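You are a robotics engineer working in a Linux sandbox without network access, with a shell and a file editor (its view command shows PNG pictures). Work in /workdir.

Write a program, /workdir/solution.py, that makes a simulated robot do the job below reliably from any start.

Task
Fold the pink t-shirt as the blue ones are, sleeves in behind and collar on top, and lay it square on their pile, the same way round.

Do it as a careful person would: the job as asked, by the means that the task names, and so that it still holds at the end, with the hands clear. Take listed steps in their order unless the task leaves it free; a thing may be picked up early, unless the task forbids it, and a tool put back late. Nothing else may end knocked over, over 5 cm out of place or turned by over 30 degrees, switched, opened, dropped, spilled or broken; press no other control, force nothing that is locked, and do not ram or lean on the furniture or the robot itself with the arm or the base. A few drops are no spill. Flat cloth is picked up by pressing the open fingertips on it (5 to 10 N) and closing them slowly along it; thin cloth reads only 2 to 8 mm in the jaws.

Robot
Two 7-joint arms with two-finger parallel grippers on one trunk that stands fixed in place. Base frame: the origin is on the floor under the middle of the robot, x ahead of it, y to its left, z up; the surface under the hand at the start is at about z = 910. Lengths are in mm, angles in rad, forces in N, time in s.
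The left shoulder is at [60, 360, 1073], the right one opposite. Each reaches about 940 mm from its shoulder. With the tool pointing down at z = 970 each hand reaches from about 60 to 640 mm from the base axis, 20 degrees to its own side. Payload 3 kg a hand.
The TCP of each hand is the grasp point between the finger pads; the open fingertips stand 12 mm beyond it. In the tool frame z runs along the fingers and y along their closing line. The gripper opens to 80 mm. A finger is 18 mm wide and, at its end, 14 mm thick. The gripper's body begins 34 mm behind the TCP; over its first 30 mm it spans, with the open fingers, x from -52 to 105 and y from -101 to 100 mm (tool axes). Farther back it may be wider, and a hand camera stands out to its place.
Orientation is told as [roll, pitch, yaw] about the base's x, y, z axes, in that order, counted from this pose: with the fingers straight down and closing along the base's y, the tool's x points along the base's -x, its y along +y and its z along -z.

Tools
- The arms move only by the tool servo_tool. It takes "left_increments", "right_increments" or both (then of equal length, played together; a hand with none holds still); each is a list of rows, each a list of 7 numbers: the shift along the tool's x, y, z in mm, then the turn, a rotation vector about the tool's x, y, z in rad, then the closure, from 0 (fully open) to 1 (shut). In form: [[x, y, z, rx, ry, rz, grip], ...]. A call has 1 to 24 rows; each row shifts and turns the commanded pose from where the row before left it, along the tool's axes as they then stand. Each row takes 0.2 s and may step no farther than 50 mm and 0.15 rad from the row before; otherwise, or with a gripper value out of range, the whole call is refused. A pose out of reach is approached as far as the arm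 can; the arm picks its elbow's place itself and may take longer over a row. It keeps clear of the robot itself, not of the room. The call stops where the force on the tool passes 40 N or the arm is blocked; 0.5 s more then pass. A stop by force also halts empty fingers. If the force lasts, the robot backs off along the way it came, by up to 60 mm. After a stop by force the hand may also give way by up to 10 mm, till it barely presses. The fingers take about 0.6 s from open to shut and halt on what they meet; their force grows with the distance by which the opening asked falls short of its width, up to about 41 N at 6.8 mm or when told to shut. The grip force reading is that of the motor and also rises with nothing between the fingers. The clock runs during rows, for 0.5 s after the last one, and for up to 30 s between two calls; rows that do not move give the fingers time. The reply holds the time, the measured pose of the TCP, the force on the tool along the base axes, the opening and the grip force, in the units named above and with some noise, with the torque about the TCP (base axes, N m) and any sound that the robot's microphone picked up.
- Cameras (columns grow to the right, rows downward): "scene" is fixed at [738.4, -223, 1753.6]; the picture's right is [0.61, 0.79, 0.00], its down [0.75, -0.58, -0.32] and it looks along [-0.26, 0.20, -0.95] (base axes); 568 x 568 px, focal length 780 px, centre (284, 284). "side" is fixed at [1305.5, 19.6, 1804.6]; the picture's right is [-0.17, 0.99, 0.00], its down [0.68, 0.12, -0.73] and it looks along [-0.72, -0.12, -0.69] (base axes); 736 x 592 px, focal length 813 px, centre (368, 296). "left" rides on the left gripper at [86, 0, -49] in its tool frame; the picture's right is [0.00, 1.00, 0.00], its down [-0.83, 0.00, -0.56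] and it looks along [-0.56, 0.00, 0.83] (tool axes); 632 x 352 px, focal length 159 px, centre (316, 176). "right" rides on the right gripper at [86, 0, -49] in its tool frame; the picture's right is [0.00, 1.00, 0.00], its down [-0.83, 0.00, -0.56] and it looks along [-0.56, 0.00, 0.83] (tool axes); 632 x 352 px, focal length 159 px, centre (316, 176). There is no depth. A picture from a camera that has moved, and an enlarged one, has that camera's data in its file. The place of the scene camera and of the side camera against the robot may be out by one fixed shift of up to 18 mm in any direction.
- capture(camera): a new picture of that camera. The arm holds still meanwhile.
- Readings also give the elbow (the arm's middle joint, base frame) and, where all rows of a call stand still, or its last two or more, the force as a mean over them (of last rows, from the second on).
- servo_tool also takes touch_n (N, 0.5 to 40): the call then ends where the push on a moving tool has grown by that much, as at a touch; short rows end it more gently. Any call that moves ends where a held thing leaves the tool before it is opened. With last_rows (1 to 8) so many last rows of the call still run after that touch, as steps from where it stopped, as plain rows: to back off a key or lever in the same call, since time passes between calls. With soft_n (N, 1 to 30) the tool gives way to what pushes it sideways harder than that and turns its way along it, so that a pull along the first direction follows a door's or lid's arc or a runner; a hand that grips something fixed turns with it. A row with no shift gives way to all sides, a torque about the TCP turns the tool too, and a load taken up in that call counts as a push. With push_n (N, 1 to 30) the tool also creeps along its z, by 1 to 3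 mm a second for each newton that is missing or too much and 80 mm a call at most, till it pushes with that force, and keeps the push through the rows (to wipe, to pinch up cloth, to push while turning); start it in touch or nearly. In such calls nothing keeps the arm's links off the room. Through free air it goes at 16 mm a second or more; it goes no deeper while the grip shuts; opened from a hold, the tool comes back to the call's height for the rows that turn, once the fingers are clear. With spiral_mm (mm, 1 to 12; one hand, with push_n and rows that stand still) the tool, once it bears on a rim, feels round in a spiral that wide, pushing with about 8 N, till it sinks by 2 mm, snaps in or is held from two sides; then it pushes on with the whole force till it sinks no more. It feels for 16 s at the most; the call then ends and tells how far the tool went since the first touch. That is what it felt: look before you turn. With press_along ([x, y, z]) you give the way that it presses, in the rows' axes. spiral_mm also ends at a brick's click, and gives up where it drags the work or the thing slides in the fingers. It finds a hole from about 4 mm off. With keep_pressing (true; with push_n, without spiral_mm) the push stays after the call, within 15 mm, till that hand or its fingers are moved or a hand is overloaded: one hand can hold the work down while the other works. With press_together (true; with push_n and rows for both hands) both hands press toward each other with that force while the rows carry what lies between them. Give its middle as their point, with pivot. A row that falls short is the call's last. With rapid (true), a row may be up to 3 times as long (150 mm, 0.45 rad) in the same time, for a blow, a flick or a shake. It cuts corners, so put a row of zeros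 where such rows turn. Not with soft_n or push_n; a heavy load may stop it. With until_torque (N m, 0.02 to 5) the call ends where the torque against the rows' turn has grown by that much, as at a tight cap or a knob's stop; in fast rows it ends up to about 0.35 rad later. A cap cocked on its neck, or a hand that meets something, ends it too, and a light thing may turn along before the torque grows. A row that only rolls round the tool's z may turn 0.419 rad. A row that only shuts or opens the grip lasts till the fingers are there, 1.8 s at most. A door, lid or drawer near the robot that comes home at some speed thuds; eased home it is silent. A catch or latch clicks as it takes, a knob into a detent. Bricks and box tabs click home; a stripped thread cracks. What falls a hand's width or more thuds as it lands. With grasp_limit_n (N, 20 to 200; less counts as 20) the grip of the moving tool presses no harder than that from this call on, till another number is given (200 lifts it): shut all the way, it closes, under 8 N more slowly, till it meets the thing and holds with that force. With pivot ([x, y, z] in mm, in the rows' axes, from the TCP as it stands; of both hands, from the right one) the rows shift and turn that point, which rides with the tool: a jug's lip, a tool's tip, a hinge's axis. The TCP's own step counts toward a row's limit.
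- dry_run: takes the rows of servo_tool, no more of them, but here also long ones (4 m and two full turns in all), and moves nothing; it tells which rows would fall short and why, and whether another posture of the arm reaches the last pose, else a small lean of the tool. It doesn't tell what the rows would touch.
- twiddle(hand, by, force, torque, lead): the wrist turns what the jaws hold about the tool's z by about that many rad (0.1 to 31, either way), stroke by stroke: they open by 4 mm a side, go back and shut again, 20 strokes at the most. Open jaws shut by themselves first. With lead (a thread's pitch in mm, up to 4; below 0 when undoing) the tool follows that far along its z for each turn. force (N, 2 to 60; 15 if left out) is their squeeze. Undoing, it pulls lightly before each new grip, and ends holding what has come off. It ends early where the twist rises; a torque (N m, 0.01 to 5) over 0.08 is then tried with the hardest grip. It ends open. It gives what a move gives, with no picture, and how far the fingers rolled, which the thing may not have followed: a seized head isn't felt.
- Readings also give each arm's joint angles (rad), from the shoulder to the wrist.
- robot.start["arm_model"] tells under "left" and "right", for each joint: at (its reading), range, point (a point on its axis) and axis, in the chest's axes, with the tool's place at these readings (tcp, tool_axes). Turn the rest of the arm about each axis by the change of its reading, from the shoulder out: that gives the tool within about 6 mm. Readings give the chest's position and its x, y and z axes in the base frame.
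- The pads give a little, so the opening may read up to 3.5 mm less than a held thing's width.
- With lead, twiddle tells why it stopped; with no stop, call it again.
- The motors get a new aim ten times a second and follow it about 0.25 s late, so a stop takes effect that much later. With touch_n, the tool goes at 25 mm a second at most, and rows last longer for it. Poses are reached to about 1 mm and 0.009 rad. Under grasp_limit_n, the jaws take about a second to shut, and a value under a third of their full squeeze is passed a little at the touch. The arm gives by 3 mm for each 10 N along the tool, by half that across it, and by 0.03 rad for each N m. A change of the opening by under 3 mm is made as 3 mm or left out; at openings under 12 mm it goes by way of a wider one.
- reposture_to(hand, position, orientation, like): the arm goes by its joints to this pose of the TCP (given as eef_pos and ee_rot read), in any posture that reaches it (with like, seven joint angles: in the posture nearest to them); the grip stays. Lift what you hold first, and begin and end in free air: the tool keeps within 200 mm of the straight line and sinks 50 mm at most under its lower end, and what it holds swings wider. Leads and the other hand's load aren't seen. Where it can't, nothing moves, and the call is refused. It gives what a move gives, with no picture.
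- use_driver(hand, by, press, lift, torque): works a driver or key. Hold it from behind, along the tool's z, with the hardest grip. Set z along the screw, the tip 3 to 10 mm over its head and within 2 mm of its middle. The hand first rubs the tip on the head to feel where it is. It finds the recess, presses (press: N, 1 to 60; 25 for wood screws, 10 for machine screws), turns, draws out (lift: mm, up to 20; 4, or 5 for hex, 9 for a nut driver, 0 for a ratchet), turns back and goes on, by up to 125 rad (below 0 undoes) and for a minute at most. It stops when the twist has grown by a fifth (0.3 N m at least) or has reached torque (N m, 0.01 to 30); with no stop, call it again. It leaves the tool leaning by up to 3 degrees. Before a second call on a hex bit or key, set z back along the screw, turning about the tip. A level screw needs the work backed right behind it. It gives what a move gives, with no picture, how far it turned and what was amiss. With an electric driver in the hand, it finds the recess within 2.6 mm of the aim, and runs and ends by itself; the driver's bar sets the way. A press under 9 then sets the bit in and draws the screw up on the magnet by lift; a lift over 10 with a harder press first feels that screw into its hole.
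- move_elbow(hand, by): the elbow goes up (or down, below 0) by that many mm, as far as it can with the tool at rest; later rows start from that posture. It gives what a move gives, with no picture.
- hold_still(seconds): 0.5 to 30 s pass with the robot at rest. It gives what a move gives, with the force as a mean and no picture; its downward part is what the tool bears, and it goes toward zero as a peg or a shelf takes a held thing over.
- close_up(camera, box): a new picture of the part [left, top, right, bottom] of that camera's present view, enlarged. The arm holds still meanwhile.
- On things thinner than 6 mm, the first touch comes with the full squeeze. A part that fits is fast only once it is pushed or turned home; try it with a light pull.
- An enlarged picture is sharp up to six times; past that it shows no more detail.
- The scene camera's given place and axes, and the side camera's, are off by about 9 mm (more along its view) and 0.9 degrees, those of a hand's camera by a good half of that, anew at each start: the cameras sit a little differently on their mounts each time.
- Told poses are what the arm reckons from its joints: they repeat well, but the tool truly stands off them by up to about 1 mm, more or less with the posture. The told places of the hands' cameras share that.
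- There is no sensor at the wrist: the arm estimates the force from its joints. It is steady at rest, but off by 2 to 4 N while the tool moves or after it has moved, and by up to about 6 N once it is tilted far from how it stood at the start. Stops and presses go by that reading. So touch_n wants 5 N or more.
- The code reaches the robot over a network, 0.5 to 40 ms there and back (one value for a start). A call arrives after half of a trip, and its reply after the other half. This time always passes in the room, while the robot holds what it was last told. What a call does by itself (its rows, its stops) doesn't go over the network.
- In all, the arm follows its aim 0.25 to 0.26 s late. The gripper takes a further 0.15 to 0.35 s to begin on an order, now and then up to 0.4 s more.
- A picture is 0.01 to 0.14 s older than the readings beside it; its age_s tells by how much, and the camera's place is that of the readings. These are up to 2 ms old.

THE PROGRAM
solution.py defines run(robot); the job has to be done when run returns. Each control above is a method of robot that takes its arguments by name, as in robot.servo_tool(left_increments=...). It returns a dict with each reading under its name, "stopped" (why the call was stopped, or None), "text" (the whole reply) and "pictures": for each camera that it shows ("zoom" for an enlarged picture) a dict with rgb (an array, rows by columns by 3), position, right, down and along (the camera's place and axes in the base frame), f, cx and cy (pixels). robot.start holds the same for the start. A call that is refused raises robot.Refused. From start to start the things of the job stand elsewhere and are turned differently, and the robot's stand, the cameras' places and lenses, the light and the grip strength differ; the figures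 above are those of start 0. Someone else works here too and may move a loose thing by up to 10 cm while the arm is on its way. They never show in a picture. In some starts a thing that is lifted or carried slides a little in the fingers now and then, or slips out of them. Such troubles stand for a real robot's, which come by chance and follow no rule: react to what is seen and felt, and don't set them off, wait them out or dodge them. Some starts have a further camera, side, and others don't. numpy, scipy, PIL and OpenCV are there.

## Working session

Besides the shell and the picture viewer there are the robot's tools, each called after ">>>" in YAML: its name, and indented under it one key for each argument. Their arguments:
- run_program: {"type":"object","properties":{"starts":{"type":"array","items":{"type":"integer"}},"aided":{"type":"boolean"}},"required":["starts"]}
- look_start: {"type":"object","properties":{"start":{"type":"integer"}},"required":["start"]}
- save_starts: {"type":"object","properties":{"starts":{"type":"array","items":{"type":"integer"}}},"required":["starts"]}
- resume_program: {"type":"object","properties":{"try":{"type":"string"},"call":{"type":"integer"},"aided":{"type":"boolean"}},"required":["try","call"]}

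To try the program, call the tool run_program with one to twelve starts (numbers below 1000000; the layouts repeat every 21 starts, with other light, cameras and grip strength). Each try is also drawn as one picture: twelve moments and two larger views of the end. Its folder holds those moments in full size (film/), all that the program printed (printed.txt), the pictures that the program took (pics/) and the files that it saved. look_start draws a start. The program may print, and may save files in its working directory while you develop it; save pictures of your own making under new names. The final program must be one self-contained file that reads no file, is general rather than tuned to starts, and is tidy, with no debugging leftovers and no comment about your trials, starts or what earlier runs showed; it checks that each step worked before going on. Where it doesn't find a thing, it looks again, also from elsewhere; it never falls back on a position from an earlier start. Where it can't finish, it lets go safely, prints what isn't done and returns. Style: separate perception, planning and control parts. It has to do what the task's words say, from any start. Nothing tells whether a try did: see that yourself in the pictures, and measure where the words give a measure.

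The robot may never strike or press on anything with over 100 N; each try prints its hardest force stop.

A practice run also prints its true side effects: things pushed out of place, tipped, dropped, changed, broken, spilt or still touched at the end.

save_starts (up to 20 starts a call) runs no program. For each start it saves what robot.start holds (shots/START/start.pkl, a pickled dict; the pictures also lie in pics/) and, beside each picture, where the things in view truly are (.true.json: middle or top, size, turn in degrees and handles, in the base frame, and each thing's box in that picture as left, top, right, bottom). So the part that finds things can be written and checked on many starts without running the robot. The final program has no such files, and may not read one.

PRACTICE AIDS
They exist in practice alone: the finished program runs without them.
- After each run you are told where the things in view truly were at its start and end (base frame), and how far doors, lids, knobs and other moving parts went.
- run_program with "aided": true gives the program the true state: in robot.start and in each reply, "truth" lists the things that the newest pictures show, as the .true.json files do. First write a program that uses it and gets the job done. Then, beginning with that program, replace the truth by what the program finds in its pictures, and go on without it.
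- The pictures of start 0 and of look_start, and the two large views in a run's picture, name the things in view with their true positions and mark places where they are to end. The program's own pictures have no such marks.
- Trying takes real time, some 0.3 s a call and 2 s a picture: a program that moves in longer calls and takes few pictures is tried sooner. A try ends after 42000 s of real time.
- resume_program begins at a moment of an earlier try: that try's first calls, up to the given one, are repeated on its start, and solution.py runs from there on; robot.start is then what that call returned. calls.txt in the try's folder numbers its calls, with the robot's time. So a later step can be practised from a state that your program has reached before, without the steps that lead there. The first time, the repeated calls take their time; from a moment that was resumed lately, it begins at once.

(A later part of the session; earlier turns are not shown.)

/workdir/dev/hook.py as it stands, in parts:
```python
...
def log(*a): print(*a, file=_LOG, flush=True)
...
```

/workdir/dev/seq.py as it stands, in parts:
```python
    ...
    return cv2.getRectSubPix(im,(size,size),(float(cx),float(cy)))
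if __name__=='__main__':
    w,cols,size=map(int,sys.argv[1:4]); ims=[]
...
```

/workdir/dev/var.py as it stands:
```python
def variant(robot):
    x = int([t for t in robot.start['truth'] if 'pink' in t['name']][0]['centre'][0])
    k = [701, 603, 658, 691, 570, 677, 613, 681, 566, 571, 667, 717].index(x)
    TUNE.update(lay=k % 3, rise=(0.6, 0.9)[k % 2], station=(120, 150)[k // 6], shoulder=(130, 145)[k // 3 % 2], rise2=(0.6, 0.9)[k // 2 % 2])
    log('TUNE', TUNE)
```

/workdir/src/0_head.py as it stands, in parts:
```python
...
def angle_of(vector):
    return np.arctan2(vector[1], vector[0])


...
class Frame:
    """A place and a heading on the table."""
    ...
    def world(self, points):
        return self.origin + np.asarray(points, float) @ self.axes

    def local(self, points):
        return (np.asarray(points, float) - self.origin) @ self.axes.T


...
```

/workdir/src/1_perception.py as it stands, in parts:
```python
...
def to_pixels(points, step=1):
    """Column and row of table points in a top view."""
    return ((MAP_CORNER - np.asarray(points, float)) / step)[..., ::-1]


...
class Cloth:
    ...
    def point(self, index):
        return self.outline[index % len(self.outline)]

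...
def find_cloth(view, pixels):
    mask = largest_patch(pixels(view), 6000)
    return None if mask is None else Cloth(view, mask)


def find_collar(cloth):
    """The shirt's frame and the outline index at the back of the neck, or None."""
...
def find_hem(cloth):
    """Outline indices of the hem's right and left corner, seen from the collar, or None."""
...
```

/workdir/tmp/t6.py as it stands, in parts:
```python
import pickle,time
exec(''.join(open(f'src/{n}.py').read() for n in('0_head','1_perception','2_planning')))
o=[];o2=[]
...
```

View /workdir/tmp/a.png

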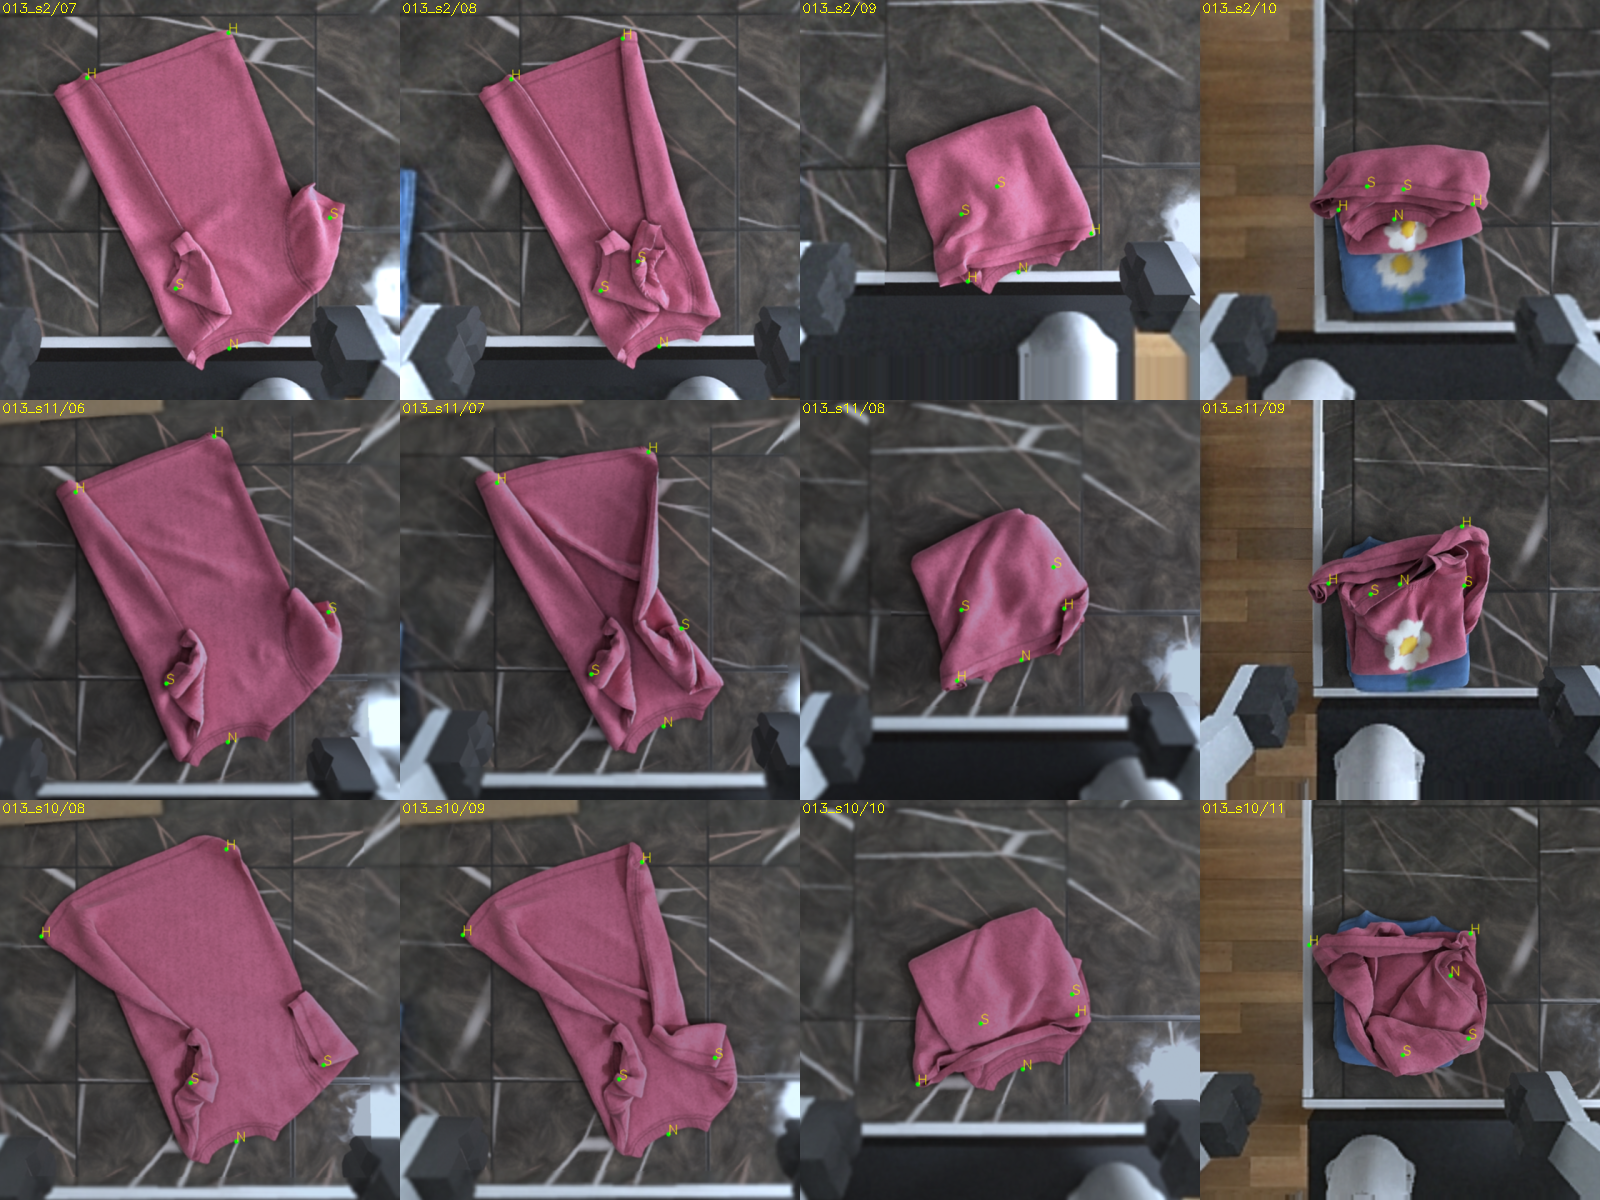

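```bash
cd /workdir; cat > dev/fr.py <<'E'
"""fr.py COLS SCALE run:flatK:k,k,k ... views in the frame of the flat shirt of view flatK"""
import sys,pickle,re
exec(''.join(open(f'src/{n}.py').read() for n in('0_head','1_perception')))
def load(r,k): return cv2.imread(f'runs/{r}/top_{k:02d}.png')
def frame_of(r,k):
    c=find_cloth(load(r,k)[...,::-1].astype('f4'),pink_pixels); col,hem=find_collar(c),find_hem(c)
    return Frame(col[0].origin,angle_of(c.point(np.array(hem)).mean(0)-col[0].origin))
def flat_index(r): return [int(l.split()[1]) for l in open(f'runs/{r}/log.txt') if l.startswith('LOOK') and 'flat True' in l][0]
if __name__=='__main__':
    cols,sc=int(sys.argv[1]),float(sys.argv[2]); o=[]
    for a in sys.argv[3:]:
        r,ks=a.split(':'); r=r.replace('s','_start'); k0=flat_index(r); F=frame_of(r,k0)
        pts=[(int(l.split('[')[0]),np.array(eval(m)[:2],float),l.split('[')[1].split(']')[0]) for l in open(f'runs/{r}/log.txt') if re.match(r'\d+\[.*(pinch|carry)',l) for m,w in re.findall(r'\|[lr] (\[[^]]*\]) F\[[^]]*\] ([\d.]+)',l) if float(w)<25]
        for d in map(int,ks.split(',')):
            k=k0+d; U,V=np.meshgrid(np.arange(260,-260,-sc),np.arange(460,-50,-sc)); im=load(r,k)
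            if im is None: o.append(np.zeros(U.shape+(3,),'u1')); continue
            P=to_pixels(F.world(np.dstack([V,U]))).astype('f4'); w=cv2.remap(cv2.GaussianBlur(im,(0,0),.4*sc),P[...,0],P[...,1],1); px=lambda v,u:(int((260-u)/sc),int((460-v)/sc))
            for u in(-93,93): cv2.line(w,px(460,u),px(-50,u),(0,200,0),1)
            for v in(0,225,425): cv2.line(w,px(v,260),px(v,200),(0,200,0),1); cv2.line(w,px(v,-260),px(v,-200),(0,200,0),1)
            c1=pickle.load(open(f'runs/{r}/top_{k:02d}.pkl','rb'))['call']; c0=pickle.load(open(f'runs/{r}/top_{k-1:02d}.pkl','rb'))['call']
            for n,p,tag in pts:
                if c0<n<c1 and d>0: cv2.circle(w,px(*F.local(p)),3,(0,255,255) if 'pinch' in tag else (255,255,0),-1)
            cv2.putText(w,f'{a.split(":")[0]}+{d}',(2,12),0,.45,(0,255,255)); o.append(w)
    o+=[o[0]*0]*(-len(o)%cols); cv2.imwrite('tmp/a.png',np.vstack([np.hstack(o[k:k+cols]) for k in range(0,len(o),cols)]))
E
python3 dev/fr.py 4 1.3 013s2:0,1 013s3:0,1 013s10:0,1 013s9:0,1; grep -B4 -m1 "left the tool" runs/013_start{1,4}/log.txt | cut -c6-190
```

```text
013_start1/log.txt-28[take/hover] t=38.6 w=405  |l [680, -135, 1001] F[0, 0, 0] 48.0 |r [530, -343, 1004] F[0, 0, 1] 48.0 
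013_start1/log.txt-29[take/pinch] t=39.6 w=417  |l [674, -154, 931] F[0, 0, 2] 48.0 |r [533, -337, 931] F[1, 1, 1] 48.0 
013_start1/log.txt-30[take/pinch] t=40.8 w=441  |l [674, -155, 927] F[1, 1, 2] 48.0 |r [534, -337, 929] F[0, 0, 6] 48.0 
013_start1/log.txt-31[take/pinch] t=53.3 w=709  |l [674, -156, 926] F[0, 0, 8] 6.4 |r [533, -336, 929] F[-1, 2, 7] 3.2 
013_start1/log.txt:32[lift/carry] t=54.8 w=742 stopped in row 4 (left hand): the held thing left the tool; the commanded pose is now the measured one |l [655, -103, 1064] F[0, 1, 1] 0.0

013_start4/log.txt-LOOK 4 call 55 area 92886 collar False hem False flat False (0.61, 961.0)
013_start4/log.txt-56[take/hover] t=79.3 w=1075  |l [264, -234, 1004] F[0, 1, 0] 48.4 |r [383, -478, 1003] F[0, 0, -1] 47.9 
013_start4/log.txt-57[take/pinch] t=80.4 w=1083  |l [266, -241, 932] F[0, 0, -1] 48.4 |r [378, -473, 933] F[1, 0, 0] 48.0 
013_start4/log.txt-58[take/pinch] t=81.6 w=1102  |l [266, -242, 925] F[-1, 1, 7] 48.4 |r [379, -472, 929] F[0, 1, 6] 47.9 
013_start4/log.txt:59[take/pinch] t=89.0 w=1270 stopped in row 5 (right hand): the held thing left the tool; the commanded pose is now the measured one |l [266, -243, 926] F[-1, 0, 1] 8
```

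View /workdir/tmp/a.png

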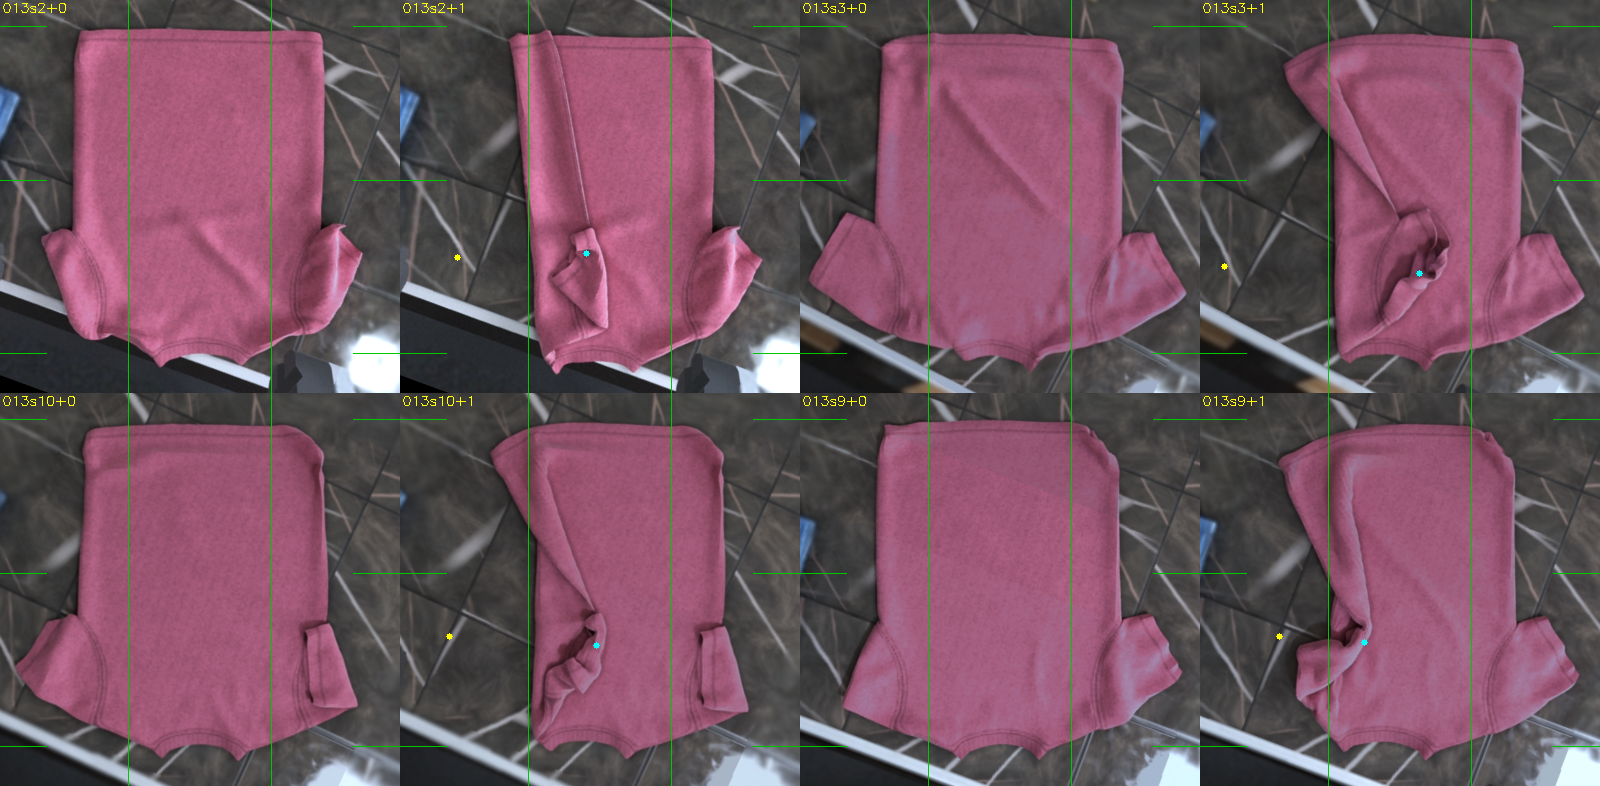

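```bash
cd /workdir && ls && wc -l src/* dev/*.py && cat build.sh && cat src/0_head.py
```

```text
__pycache__
build.sh
dev
pics
runs
shots
solution.py
src
start0
tmp
  132 src/0_head.py
  399 src/1_perception.py
  184 src/2_planning.py
   98 src/3_control.py
  239 src/4_job.py
   17 dev/e1.py
   29 dev/e2.py
   13 dev/e3.py
   28 dev/e4.py
   61 dev/e5.py
   16 dev/e6.py
   61 dev/e7.py
   27 dev/e8.py
   12 dev/e9.py
   24 dev/fr.py
   13 dev/geo.py
   39 dev/hook.py
   24 dev/kin.py
   68 dev/lib0.py
  162 dev/lib1.py
   96 dev/lib2.py
   16 dev/mont.py
   20 dev/seq.py
   18 dev/tops.py
    5 dev/var.py
 1801 total
#!/bin/sh
# build.sh final | dev | var
cd /workdir; cat src/[0-9]_*.py > solution.py
[ "$1" != final ] && cat dev/hook.py >> solution.py
[ "$1" = var ] && cat dev/var.py >> solution.py
python3 -m py_compile solution.py
"""Fold the pink t-shirt as the blue ones are and lay it on their pile.

The heap is opened by a sleeve, laid out from its shoulders and then from its
hem, so that it lies flat on its face. Both sides are folded in, the hem is
folded up to the shoulders, and the packet is turned over onto the pile.
Every step is checked in a top view from a hand camera.

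Lengths are in mm and angles in rad, in the base frame. Places on the shirt
are (along, across): from the back of the neck toward the hem, and to the left.
"""
import itertools
from dataclasses import dataclass

import cv2
import numpy as np
from scipy import ndimage
from scipy.optimize import least_squares
from scipy.spatial.transform import Rotation

HANDS = ("left", "right")
SIDE = {"left": 1, "right": -1}
OTHER = {"left": "right", "right": "left"}
UP = np.array([0.0, 0.0, 1.0])
NOMINAL_TABLE = 910.0

SHIRT_LENGTH = 425.0
SHIRT_HALF_WIDTH = 160.0
NECK_TIP = 15.0
HALF_SHIRT = np.array([(0, 0), (-4, 30), (-NECK_TIP, 51), (0, 62), (88, 245), (175, 203),
                       (160, SHIRT_HALF_WIDTH), (SHIRT_LENGTH, SHIRT_HALF_WIDTH)], float)
SHIRT = np.vstack([HALF_SHIRT, HALF_SHIRT[:0:-1] * [1, -1]])


class Setback(Exception):
    """A step did not work; the shirt has to be looked at afresh."""


class GiveUp(Exception):
    """The job cannot be finished."""


# ---------------------------------------------------------------- geometry

def unit(vector):
    return np.asarray(vector, float) / np.linalg.norm(vector)


def direction(angle):
    return np.array([np.cos(angle), np.sin(angle)])


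def angle_of(vector):
    return np.arctan2(vector[1], vector[0])


def wrap(angle):
    return (angle + np.pi) % (2 * np.pi) - np.pi


def left_of(vector):
    return np.stack([-vector[..., 1], vector[..., 0]], -1)


def distance(a, b):
    return np.linalg.norm(np.asarray(a) - b, axis=-1)


def at_height(point, z):
    return np.array([point[0], point[1], z], float)


def rotation(vector):
    return cv2.Rodrigues(np.array(vector, float))[0]


def resample(polygon, step):
    """Evenly spaced points round a closed polygon."""
    closed = np.vstack([polygon, polygon[:1]])
    run = np.r_[0, np.cumsum(distance(closed[1:], closed[:-1]))]
    marks = np.arange(0, run[-1], step)
    return np.column_stack([np.interp(marks, run, closed[:, k]) for k in (0, 1)])


@dataclass
class Frame:
    """A place and a heading on the table."""
    origin: np.ndarray
    heading: float

    @property
    def axes(self):
        ahead = direction(self.heading)
        return np.array([ahead, left_of(ahead)])

    def at(self, along, across=0.0):
        return self.world([along, across])

    def world(self, points):
        return self.origin + np.asarray(points, float) @ self.axes

    def local(self, points):
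        return (np.asarray(points, float) - self.origin) @ self.axes.T


def orientation(roll, pitch, yaw):
    return Rotation.from_euler("xyz", [roll, pitch, yaw]).as_matrix() @ np.diag([-1.0, 1.0, -1.0])


def tool(camera_side, tilt=0.0):
    """Fingers down, camera toward the given heading; a tilt swings the tips that way."""
    return orientation(0, tilt, camera_side - np.pi)


def camera_side(axes):
    """Heading of the camera side of a tool that points roughly down."""
    hinge = np.cross(axes[:, 2], -UP)
    size = np.linalg.norm(hinge)
    if size > 1e-9:
        axes = rotation(hinge / size * np.arctan2(size, -axes[2, 2])) @ axes
    return angle_of(axes[:, 0])


def blend(hand, first, last, share):
    """An orientation between two others, turning the way that the wrist allows."""
    middle = -0.9 * SIDE[hand]
    yaws = [middle + wrap(camera_side(axes) - np.pi - middle) for axes in (first, last)]
    leans = [Rotation.from_matrix(axes @ orientation(0, 0, yaw).T).as_rotvec()
             for axes, yaw in zip((first, last), yaws)]
    lean = leans[0] + (leans[1] - leans[0]) * share
    return rotation(lean) @ orientation(0, 0, yaws[0] + (yaws[1] - yaws[0]) * share)
```

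```bash
cd /workdir && cat src/1_perception.py
```

```text
# -------------------------------------------------------------- perception

MAP_CORNER = np.array([1150.0, 600.0])
MAP_SHAPE = (980, 1450)
TABLE_GREY = 80.0


def to_pixels(points, step=1):
    """Column and row of table points in a top view."""
    return ((MAP_CORNER - np.asarray(points, float)) / step)[..., ::-1]


def to_table(pixels, step=1):
    return MAP_CORNER - np.asarray(pixels, float)[..., ::-1] * step


def sample(image, points):
    """Values of a top view at table points."""
    pixels = np.moveaxis(to_pixels(points)[..., ::-1], -1, 0)
    return ndimage.map_coordinates(image, pixels, output=float, order=1)


class Picture:
    """A hand camera's picture; mount is that camera's shift and turn on its hand."""

    def __init__(self, hand, data, mount):
        self.hand, self.rgb, self.mount = hand, data["rgb"], mount
        self.told_origin = np.array(data["position"], float)
        self.told_axes = np.array([data["right"], data["down"], data["along"]], float).T
        self.lens = np.array([[data["f"], 0, data["cx"] - 0.5], [0, data["f"], data["cy"] - 0.5], [0, 0, 1]])

    @property
    def origin(self):
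        return self.told_origin + self.told_axes @ self.mount[:3]

    def homography(self, z):
        """From points of the level plane at height z to pixels."""
        axes = self.told_axes @ rotation(self.mount[3:])
        return self.lens @ axes.T @ np.column_stack([[1, 0, 0], [0, 1, 0], UP * z - self.origin])

    def project(self, points, z):
        return cv2.perspectiveTransform(np.array([points], float), self.homography(z))[0]

    def cast(self, pixels, z):
        return cv2.perspectiveTransform(np.array([pixels], float), np.linalg.inv(self.homography(z)))[0]

    def from_above(self, z, step=1, rows=1.0):
        """The top view of the plane at height z, and where this picture covers it."""
        warp = self.homography(z) @ np.array([[0, -step, MAP_CORNER[0]], [-step, 0, MAP_CORNER[1]], [0, 0, 1]])
        size = (MAP_SHAPE[1] // step, MAP_SHAPE[0] // step)
        usable = np.zeros(self.rgb.shape[:2], np.uint8)
        usable[2:int(len(usable) * rows) - 2, 2:-2] = 1
        image = cv2.warpPerspective(self.rgb, warp, size, flags=cv2.WARP_INVERSE_MAP | cv2.INTER_LINEAR)
        seen = cv2.warpPerspective(usable, warp, size, flags=cv2.WARP_INVERSE_MAP | cv2.INTER_NEAREST)
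        depth = warp[2, 0] * np.arange(size[0]) + warp[2, 1] * np.arange(size[1])[:, None] + warp[2, 2]
        return image, (seen > 0) & (depth > 20)


def table_colour(picture):
    """The colour that the bare table has in a wide picture."""
    image, seen = picture.from_above(NOMINAL_TABLE, step=10)
    colours = image[seen] + 3.0
    places = to_table(np.argwhere(seen)[:, ::-1], 10)
    bare = (colours.max(1) < np.minimum(1.6 * colours.min(1), 200)) & (places[:, 0] > 400) & (places[:, 1] < 200)
    logs = np.log(colours[bare] if bare.sum() > 50 else picture.rgb.reshape(-1, 3) + 3.0)
    level = logs.mean(1, keepdims=True)
    return np.exp(np.median(logs - level, 0) + np.median(level))


def top_view(pictures, z):
    """One top view from a wide picture and enlarged parts of it, with the table a neutral grey."""
    wide, seen = pictures[0].from_above(z)
    view = (wide * seen[..., None]).astype(np.float32)
    for picture in pictures[1:]:
        part, seen = picture.from_above(z)
        ours, theirs = part[seen].astype(float), wide[seen].astype(float)
        fair = (np.maximum(ours, theirs).max(1) < 245) & (theirs.min(1) > 10)
        if fair.any():
            view[seen] = ours * theirs[fair].sum(0) / ours[fair].sum(0)
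    return view * (TABLE_GREY / table_colour(pictures[0])).astype(np.float32)


def table_texture(picture, z):
    """The fine pattern of the bare table in a coarse top view, and where it is trustworthy."""
    image, seen = picture.from_above(z, step=2, rows=0.72)
    image = image.astype(np.float32) + 4
    smooth = cv2.GaussianBlur(image, (0, 0), 2)
    places = to_table(np.dstack(np.meshgrid(np.arange(seen.shape[1]), np.arange(seen.shape[0]))), 2)
    seen &= distance(places, picture.origin[:2]) < 1.3 * (picture.origin[2] - z)
    seen &= (smooth.max(2) < 1.5 * smooth.min(2)) & (smooth.max(2) < 240) & (places[..., 0] > 330)
    grey = np.log(image.mean(2))
    pattern = cv2.GaussianBlur(grey, (0, 0), 1) - cv2.GaussianBlur(grey, (0, 0), 5)
    return pattern, ndimage.minimum_filter(seen, 25)


def match_texture(first, second, search, radius=12):
    """Pairs of table points at which two top views show the same pattern."""
    span = radius + search
    both = np.pad((first[1] & second[1])[span:-span, span:-span], span).astype(np.uint8)
    spots = cv2.goodFeaturesToTrack(first[0], 40, 0.01, 14, mask=both, blockSize=15)
    pairs = []
    for column, row in [] if spots is None else spots[:, 0].astype(int):
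        patch = first[0][row - radius:row + radius + 1, column - radius:column + radius + 1]
        area = second[0][row - span:row + span + 1, column - span:column + span + 1]
        score = cv2.matchTemplate(area, patch, cv2.TM_CCOEFF_NORMED).astype(float)
        peak = np.array(np.unravel_index(score.argmax(), score.shape))
        if score.max() < 0.7 or peak.min() == 0 or peak.max() == 2 * search:
            continue
        near = score[peak[0] - 1:peak[0] + 2, peak[1] - 1:peak[1] + 2]
        slope = np.array([near[2, 1] - near[0, 1], near[1, 2] - near[1, 0]]) / 2
        mixed = (near[2, 2] + near[0, 0] - near[0, 2] - near[2, 0]) / 4
        bend = np.array([[np.diff(near[:, 1], 2)[0], mixed], [mixed, np.diff(near[1], 2)[0]]])
        if np.linalg.eigvalsh(bend)[1] < -0.02:
            shift = peak - search - np.linalg.solve(bend, slope)
            pairs.append(to_table([(column, row), (column + shift[1], row + shift[0])], 2))
    return np.array(pairs)


def calibrate(pictures):
    """Both cameras' mounts and the table's height, such that all pictures agree on the table."""
    spread = np.array([5, 5, 5, 0.008, 0.008, 0.008])

    def apply(guess):
        mounts = {"left": guess[:6] * spread, "right": guess[6:12] * spread}
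        for picture in pictures:
            picture.mount = mounts[picture.hand]
        return mounts, NOMINAL_TABLE + 5 * guess[12]

    def misfit(guess, links):
        z = apply(guess)[1]
        return np.concatenate([(a.cast(in_a, z) - b.cast(in_b, z)).ravel() for a, in_a, b, in_b in links] + [guess])

    best = np.zeros(13)
    for search, tolerance in ((12, 3.0), (4, 1.0), (4, 1.0)):
        table = apply(best)[1]
        textures = [(picture, table_texture(picture, table)) for picture in pictures]
        links = []
        for (a, first), (b, second) in itertools.combinations(textures, 2):
            pairs = match_texture(first, second, search)
            if len(pairs):
                links.append((a, a.project(pairs[:, 0], table), b, b.project(pairs[:, 1], table)))
        best = least_squares(misfit, best, loss="cauchy", f_scale=tolerance, args=(links,)).x
    return apply(best)


def hues(view):
    """Logarithms of red and of blue against green."""
    red, green, blue = np.moveaxis(np.log(cv2.GaussianBlur(view, (0, 0), 1) + 4), -1, 0)
    return red - green, blue - green


def largest_patch(mask, least_area):
    """The largest connected part of a mask with its holes filled, or None."""
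    mask = cv2.morphologyEx(mask.astype(np.uint8), cv2.MORPH_OPEN, np.ones((3, 3)))
    contours = cv2.findContours(mask, cv2.RETR_EXTERNAL, cv2.CHAIN_APPROX_NONE)[0]
    contour = max(contours, key=cv2.contourArea, default=None)
    if contour is None or cv2.contourArea(contour) < least_area:
        return None
    return cv2.drawContours(np.zeros_like(mask), [contour], 0, 1, cv2.FILLED)


def pink_pixels(view):
    red, blue = hues(view)
    return (0.4 * red + blue > 0.24) & (red > 0.06) & (blue > 0.08)


def blue_pixels(view):
    red, blue = hues(view)
    return (blue - red > 0.42) & (red < -0.15)


def yellow_pixels(view):
    red, blue = hues(view)
    return (blue < -0.5) & (red < 0.35) & (red > -0.05)


def cardboard_pixels(view):
    red, blue = hues(view)
    tan = ndimage.uniform_filter((red - blue > 0.2) & (blue < -0.1) & (blue > -0.4), 9, output=float) > 0.6
    return ndimage.maximum_filter(ndimage.minimum_filter(tan, 41), 41)


class Cloth:
    """A garment in a top view: its outline, anticlockwise in steps of 1 mm, and what lies along it."""

    def __init__(self, view, mask):
        self.view, self.mask = view, mask
        self.area = float(mask.sum())
        self.centre = to_table(np.argwhere(mask).mean(0)[::-1])
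        contour = cv2.findContours(mask, cv2.RETR_EXTERNAL, cv2.CHAIN_APPROX_NONE)[0][0][:, 0]
        outline = resample(ndimage.gaussian_filter1d(to_table(contour), 1.5, axis=0, mode="wrap"), 1.0)
        if (left_of(outline) * np.roll(outline, -1, 0)).sum() < 0:
            outline = outline[::-1]
        self.outline = outline
        smooth = ndimage.gaussian_filter1d(outline, 4, axis=0, mode="wrap")
        tangent = np.roll(smooth, -3, 0) - np.roll(smooth, 3, 0)
        self.inward = left_of(tangent) / np.linalg.norm(tangent, axis=1, keepdims=True)
        before, after = outline - np.roll(outline, 12, 0), np.roll(outline, -12, 0) - outline
        self.turn = np.arctan2((left_of(before) * after).sum(1), (before * after).sum(1))
        peaks = self.turn == ndimage.maximum_filter1d(self.turn, 25, mode="wrap")
        self.corners = np.flatnonzero(peaks & (self.turn > 0.55))
        grey = np.log(view.sum(2) + 10)
        band = sample(grey, smooth[:, None] + self.inward[:, None] * np.arange(26)[:, None])
        band = ndimage.gaussian_filter(band, (4, 0.8), mode=("wrap", "nearest"))
        self.stitch = (np.minimum(band[:, 3:17], band[:, 11:25]) - band[:, 7:21]).max(1)

    def point(self, index):
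        return self.outline[index % len(self.outline)]

    def nearest(self, point):
        return int(distance(self.outline, point).argmin())

    def outward(self, index, span=12):
        return -left_of(unit(self.point(index + span) - self.point(index - span)))

    def shows_print(self):
        return (yellow_pixels(self.view) & (self.mask > 0)).sum() > 150

    def stitched_runs(self, gap):
        """Stretches of the outline with a seam just inside, as arrays of indices."""
        marked = self.stitch > 0.03
        marked = ndimage.minimum_filter1d(ndimage.maximum_filter1d(marked, gap, mode="wrap"), gap, mode="wrap")
        start = int(marked.argmin())
        labels, count = ndimage.label(np.roll(marked, -start))
        return [(np.flatnonzero(labels == k) + start) % len(marked) for k in range(1, count + 1)]


def find_cloth(view, pixels):
    mask = largest_patch(pixels(view), 6000)
    return None if mask is None else Cloth(view, mask)


def find_collar(cloth):
    """The shirt's frame and the outline index at the back of the neck, or None."""
    count, found = len(cloth.outline), []
    for first, last in itertools.permutations(cloth.corners, 2):
        length = (last - first) % count
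        a, b = cloth.point(first), cloth.point(last)
        if not (85 < length < 135 and 80 < distance(a, b) < 120):
            continue
        frame = Frame((a + b) / 2, angle_of(left_of(b - a)))
        arc = frame.local(cloth.point(np.arange(first, first + length)))
        depth = arc[:, 0].max()
        hollow = np.abs(arc[:, 0] - depth * (1 - (2 * arc[:, 1] / distance(a, b)) ** 2)).mean()
        shoulders = frame.local(cloth.point(np.array([first - 45, last + 45])))
        seam = cloth.stitch[np.arange(first + 15, first + length - 15) % count]
        if (4 < depth < 32 and hollow < 3.5 and np.median(seam) > 0.02 and shoulders[:, 0].min() > 5
                and np.abs(shoulders[:, 1]).min() > 58):
            middle = (first + length // 2) % count
            found.append((hollow, Frame(frame.at(NECK_TIP), frame.heading), middle))
    return min(found, key=lambda item: item[0])[1:] if found else None


def find_hem(cloth):
    """Outline indices of the hem's right and left corner, seen from the collar, or None."""
    count = len(cloth.outline)
    for run in sorted(cloth.stitched_runs(25), key=len, reverse=True):
        for trim in range(0, len(run) - 200, 10):
            for part in (run[trim:], run[:len(run) - trim], run[trim // 2:len(run) - trim // 2]):
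                a, b = cloth.outline[part[[15, -15]]]
                frame = Frame((a + b) / 2, angle_of(-left_of(b - a)))
                if np.ptp(frame.local(cloth.outline[part[15:-15]])[:, 0]) > 28:
                    continue
                around = np.arange(part[0] - 70, part[0] + len(part) + 70) % count
                local = frame.local(cloth.outline[around])
                right, left = (local @ [1, -1]).argmax(), (local @ [1, 1]).argmax()
                width = local[left, 1] - local[right, 1]
                if 265 < width < 345 and (cloth.stitch[around[right:left]] > 0.03).mean() > 0.75:
                    return around[right], around[left]
    return None


def rank_corners(cloth):
    """Corners to pull a heap open by: the near end of a sleeve's stitched edge, then those that stick out."""
    count = len(cloth.outline)
    scores = {corner: cloth.turn[corner] / 2 + distance(cloth.point(corner), cloth.centre) / 200 for corner in cloth.corners}
    bonus = dict.fromkeys(scores, 0.0)
    for first, last in itertools.permutations(cloth.corners, 2):
        if not 50 < (last - first) % count < 115:
            continue
        edge = np.arange(first + 8, first + (last - first) % count - 8) % count
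        points = cloth.outline[edge]
        bow = np.abs((points - points[0]) @ left_of(unit(points[-1] - points[0]))).max()
        quality = (cloth.stitch[edge] > 0.04).mean() * np.exp(-bow / 12) * min(cloth.turn[[first, last]].min(), 1.0)
        nearer = min((first, last), key=lambda corner: cloth.point(corner)[0])
        bonus[nearer] = max(bonus[nearer], 4 * quality)
    return sorted(scores, key=lambda corner: -scores[corner] - bonus[corner])


def edge_offsets(cloth, frame, stations):
    """How far the cloth reaches to the left and to the right of a frame's axis at each station."""
    across = np.arange(-330, 331.0)
    grid = np.dstack(np.meshgrid(stations, across, indexing="ij"))
    covered = sample(cloth.mask, frame.world(grid)) > 0.5
    return {hand: np.where(covered, side * across, -np.inf).max(1) for hand, side in SIDE.items()}


def end_offsets(cloth, frame, stations):
    """Where the cloth begins and ends along a frame's axis at each station across it."""
    along = np.arange(-200, 560.0)
    grid = np.dstack(np.meshgrid(along, stations))
    covered = sample(cloth.mask, frame.world(grid)) > 0.5
    return np.where(covered, along, np.inf).min(1), np.where(covered, along, -np.inf).max(1)


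def align_to_sides(cloth, frame, first, last):
    """The frame moved onto the line midway between the cloth's sides."""
    stations = np.linspace(first, last, 20)
    for _ in range(2):
        edges = edge_offsets(cloth, frame, stations)
        if not np.isfinite(edges["left"]).all():
            break
        slope, offset = np.polyfit(stations, (edges["left"] - edges["right"]) / 2, 1)
        frame = Frame(frame.at(0, offset), frame.heading + np.arctan(slope))
    return frame


def find_flat_shirt(cloth):
    """The frame of a shirt that lies flat, with both sleeves out, or None."""
    collar, hem = find_collar(cloth), find_hem(cloth)
    if collar is None or hem is None:
        return None
    neck = collar[0].origin
    axis = cloth.point(np.array(hem)).mean(0) - neck
    frame = Frame(neck, angle_of(axis))
    body = edge_offsets(cloth, frame, np.arange(210, 370, 20))
    sleeves = edge_offsets(cloth, frame, np.arange(90, 150, 10))
    shoulders = end_offsets(cloth, frame, [-130, -95, 95, 130])[0]
    flat = (abs(np.linalg.norm(axis) - SHIRT_LENGTH) < 28 and abs(wrap(collar[0].heading - frame.heading)) < 0.2
            and np.abs(shoulders - [33, 16, 16, 33]).max() < 22
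            and all(np.abs(body[hand] - SHIRT_HALF_WIDTH).max() < 22 and sleeves[hand].max() > 188 for hand in HANDS))
    return frame if flat else None


@dataclass
class Packet:
    """A folded shirt; its frame is at its middle and heads for the collar."""
    frame: Frame
    length: float
    width: float

    def corners(self):
        return self.frame.world(np.array([(1, 1), (-1, 1), (-1, -1), (1, -1)]) * [self.length, self.width] / 2)


def measure_packet(cloth, heading):
    frame = align_to_sides(cloth, Frame(cloth.centre, heading), -75, 60)
    edges = edge_offsets(cloth, frame, np.linspace(-75, 60, 12))
    along = frame.local(cloth.outline)[:, 0]
    middle = Frame(frame.at((along.max() + along.min()) / 2), frame.heading)
    return Packet(middle, np.ptp(along), float(np.median(edges["left"] + edges["right"])))


def find_pile(view):
    """The top shirt of the pile. Its print lies toward the fold, away from the collar."""
    cloth = find_cloth(view, blue_pixels)
    if cloth is None or not cloth.shows_print():
        return None
    flower = to_table(np.argwhere(yellow_pixels(view) & (cloth.mask > 0)).mean(0)[::-1])
    box = cv2.boxPoints(cv2.minAreaRect(cloth.outline.astype(np.float32)))
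    axis = max(np.roll(box, 1, 0) - box, key=lambda side: unit(side) @ (cloth.centre - flower))
    return measure_packet(cloth, angle_of(axis))


def pile_height(pictures, table):
    """Height of the print on the pile, from where several pictures see its yellow heart."""
    rays = []
    for picture in pictures:
        view = top_view([picture], table + 40)
        pile = largest_patch(blue_pixels(view), 20000)
        heart = None if pile is None else largest_patch(yellow_pixels(view) & (pile > 0), 250)
        if heart is not None:
            spot = at_height(to_table(np.argwhere(heart).mean(0)[::-1]), table + 40)
            rays.append((spot, (spot - picture.origin) / (spot[2] - picture.origin[2])))
    if len(rays) < 2:
        return None
    spots, slopes = np.array(rays).transpose(1, 0, 2)
    rises = np.arange(-30.0, 70.0)
    points = spots[:, :2] + rises[:, None, None] * slopes[:, :2]
    scatter = distance(points, np.median(points, axis=1, keepdims=True)).sum(1)
    return table + 40 + rises[scatter.argmin()]


def find_table_edge(view, pile):
    """The table's near edge, as a frame that heads onto the table. It has a bright trim."""
    grey = np.log(view.min(2) + 10)
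    nearest = min(pile.corners(), key=lambda corner: corner[0])
    along = np.arange(-140.0, 40.0)
    grid = np.dstack(np.meshgrid(along, np.arange(-600.0, -60.0, 10), indexing="ij"))
    best = (0.35, Frame(nearest, 0.0))
    for heading in np.arange(-0.12, 0.121, 0.01):
        frame = Frame(nearest, heading)
        strip = sample(grey, frame.world(grid))
        contrast = np.percentile(strip[:-12] - strip[12:], 40, axis=1)
        if contrast.max() > best[0]:
            best = (contrast.max(), Frame(frame.at(along[contrast.argmax()] + 5), heading))
    return best[1]
```

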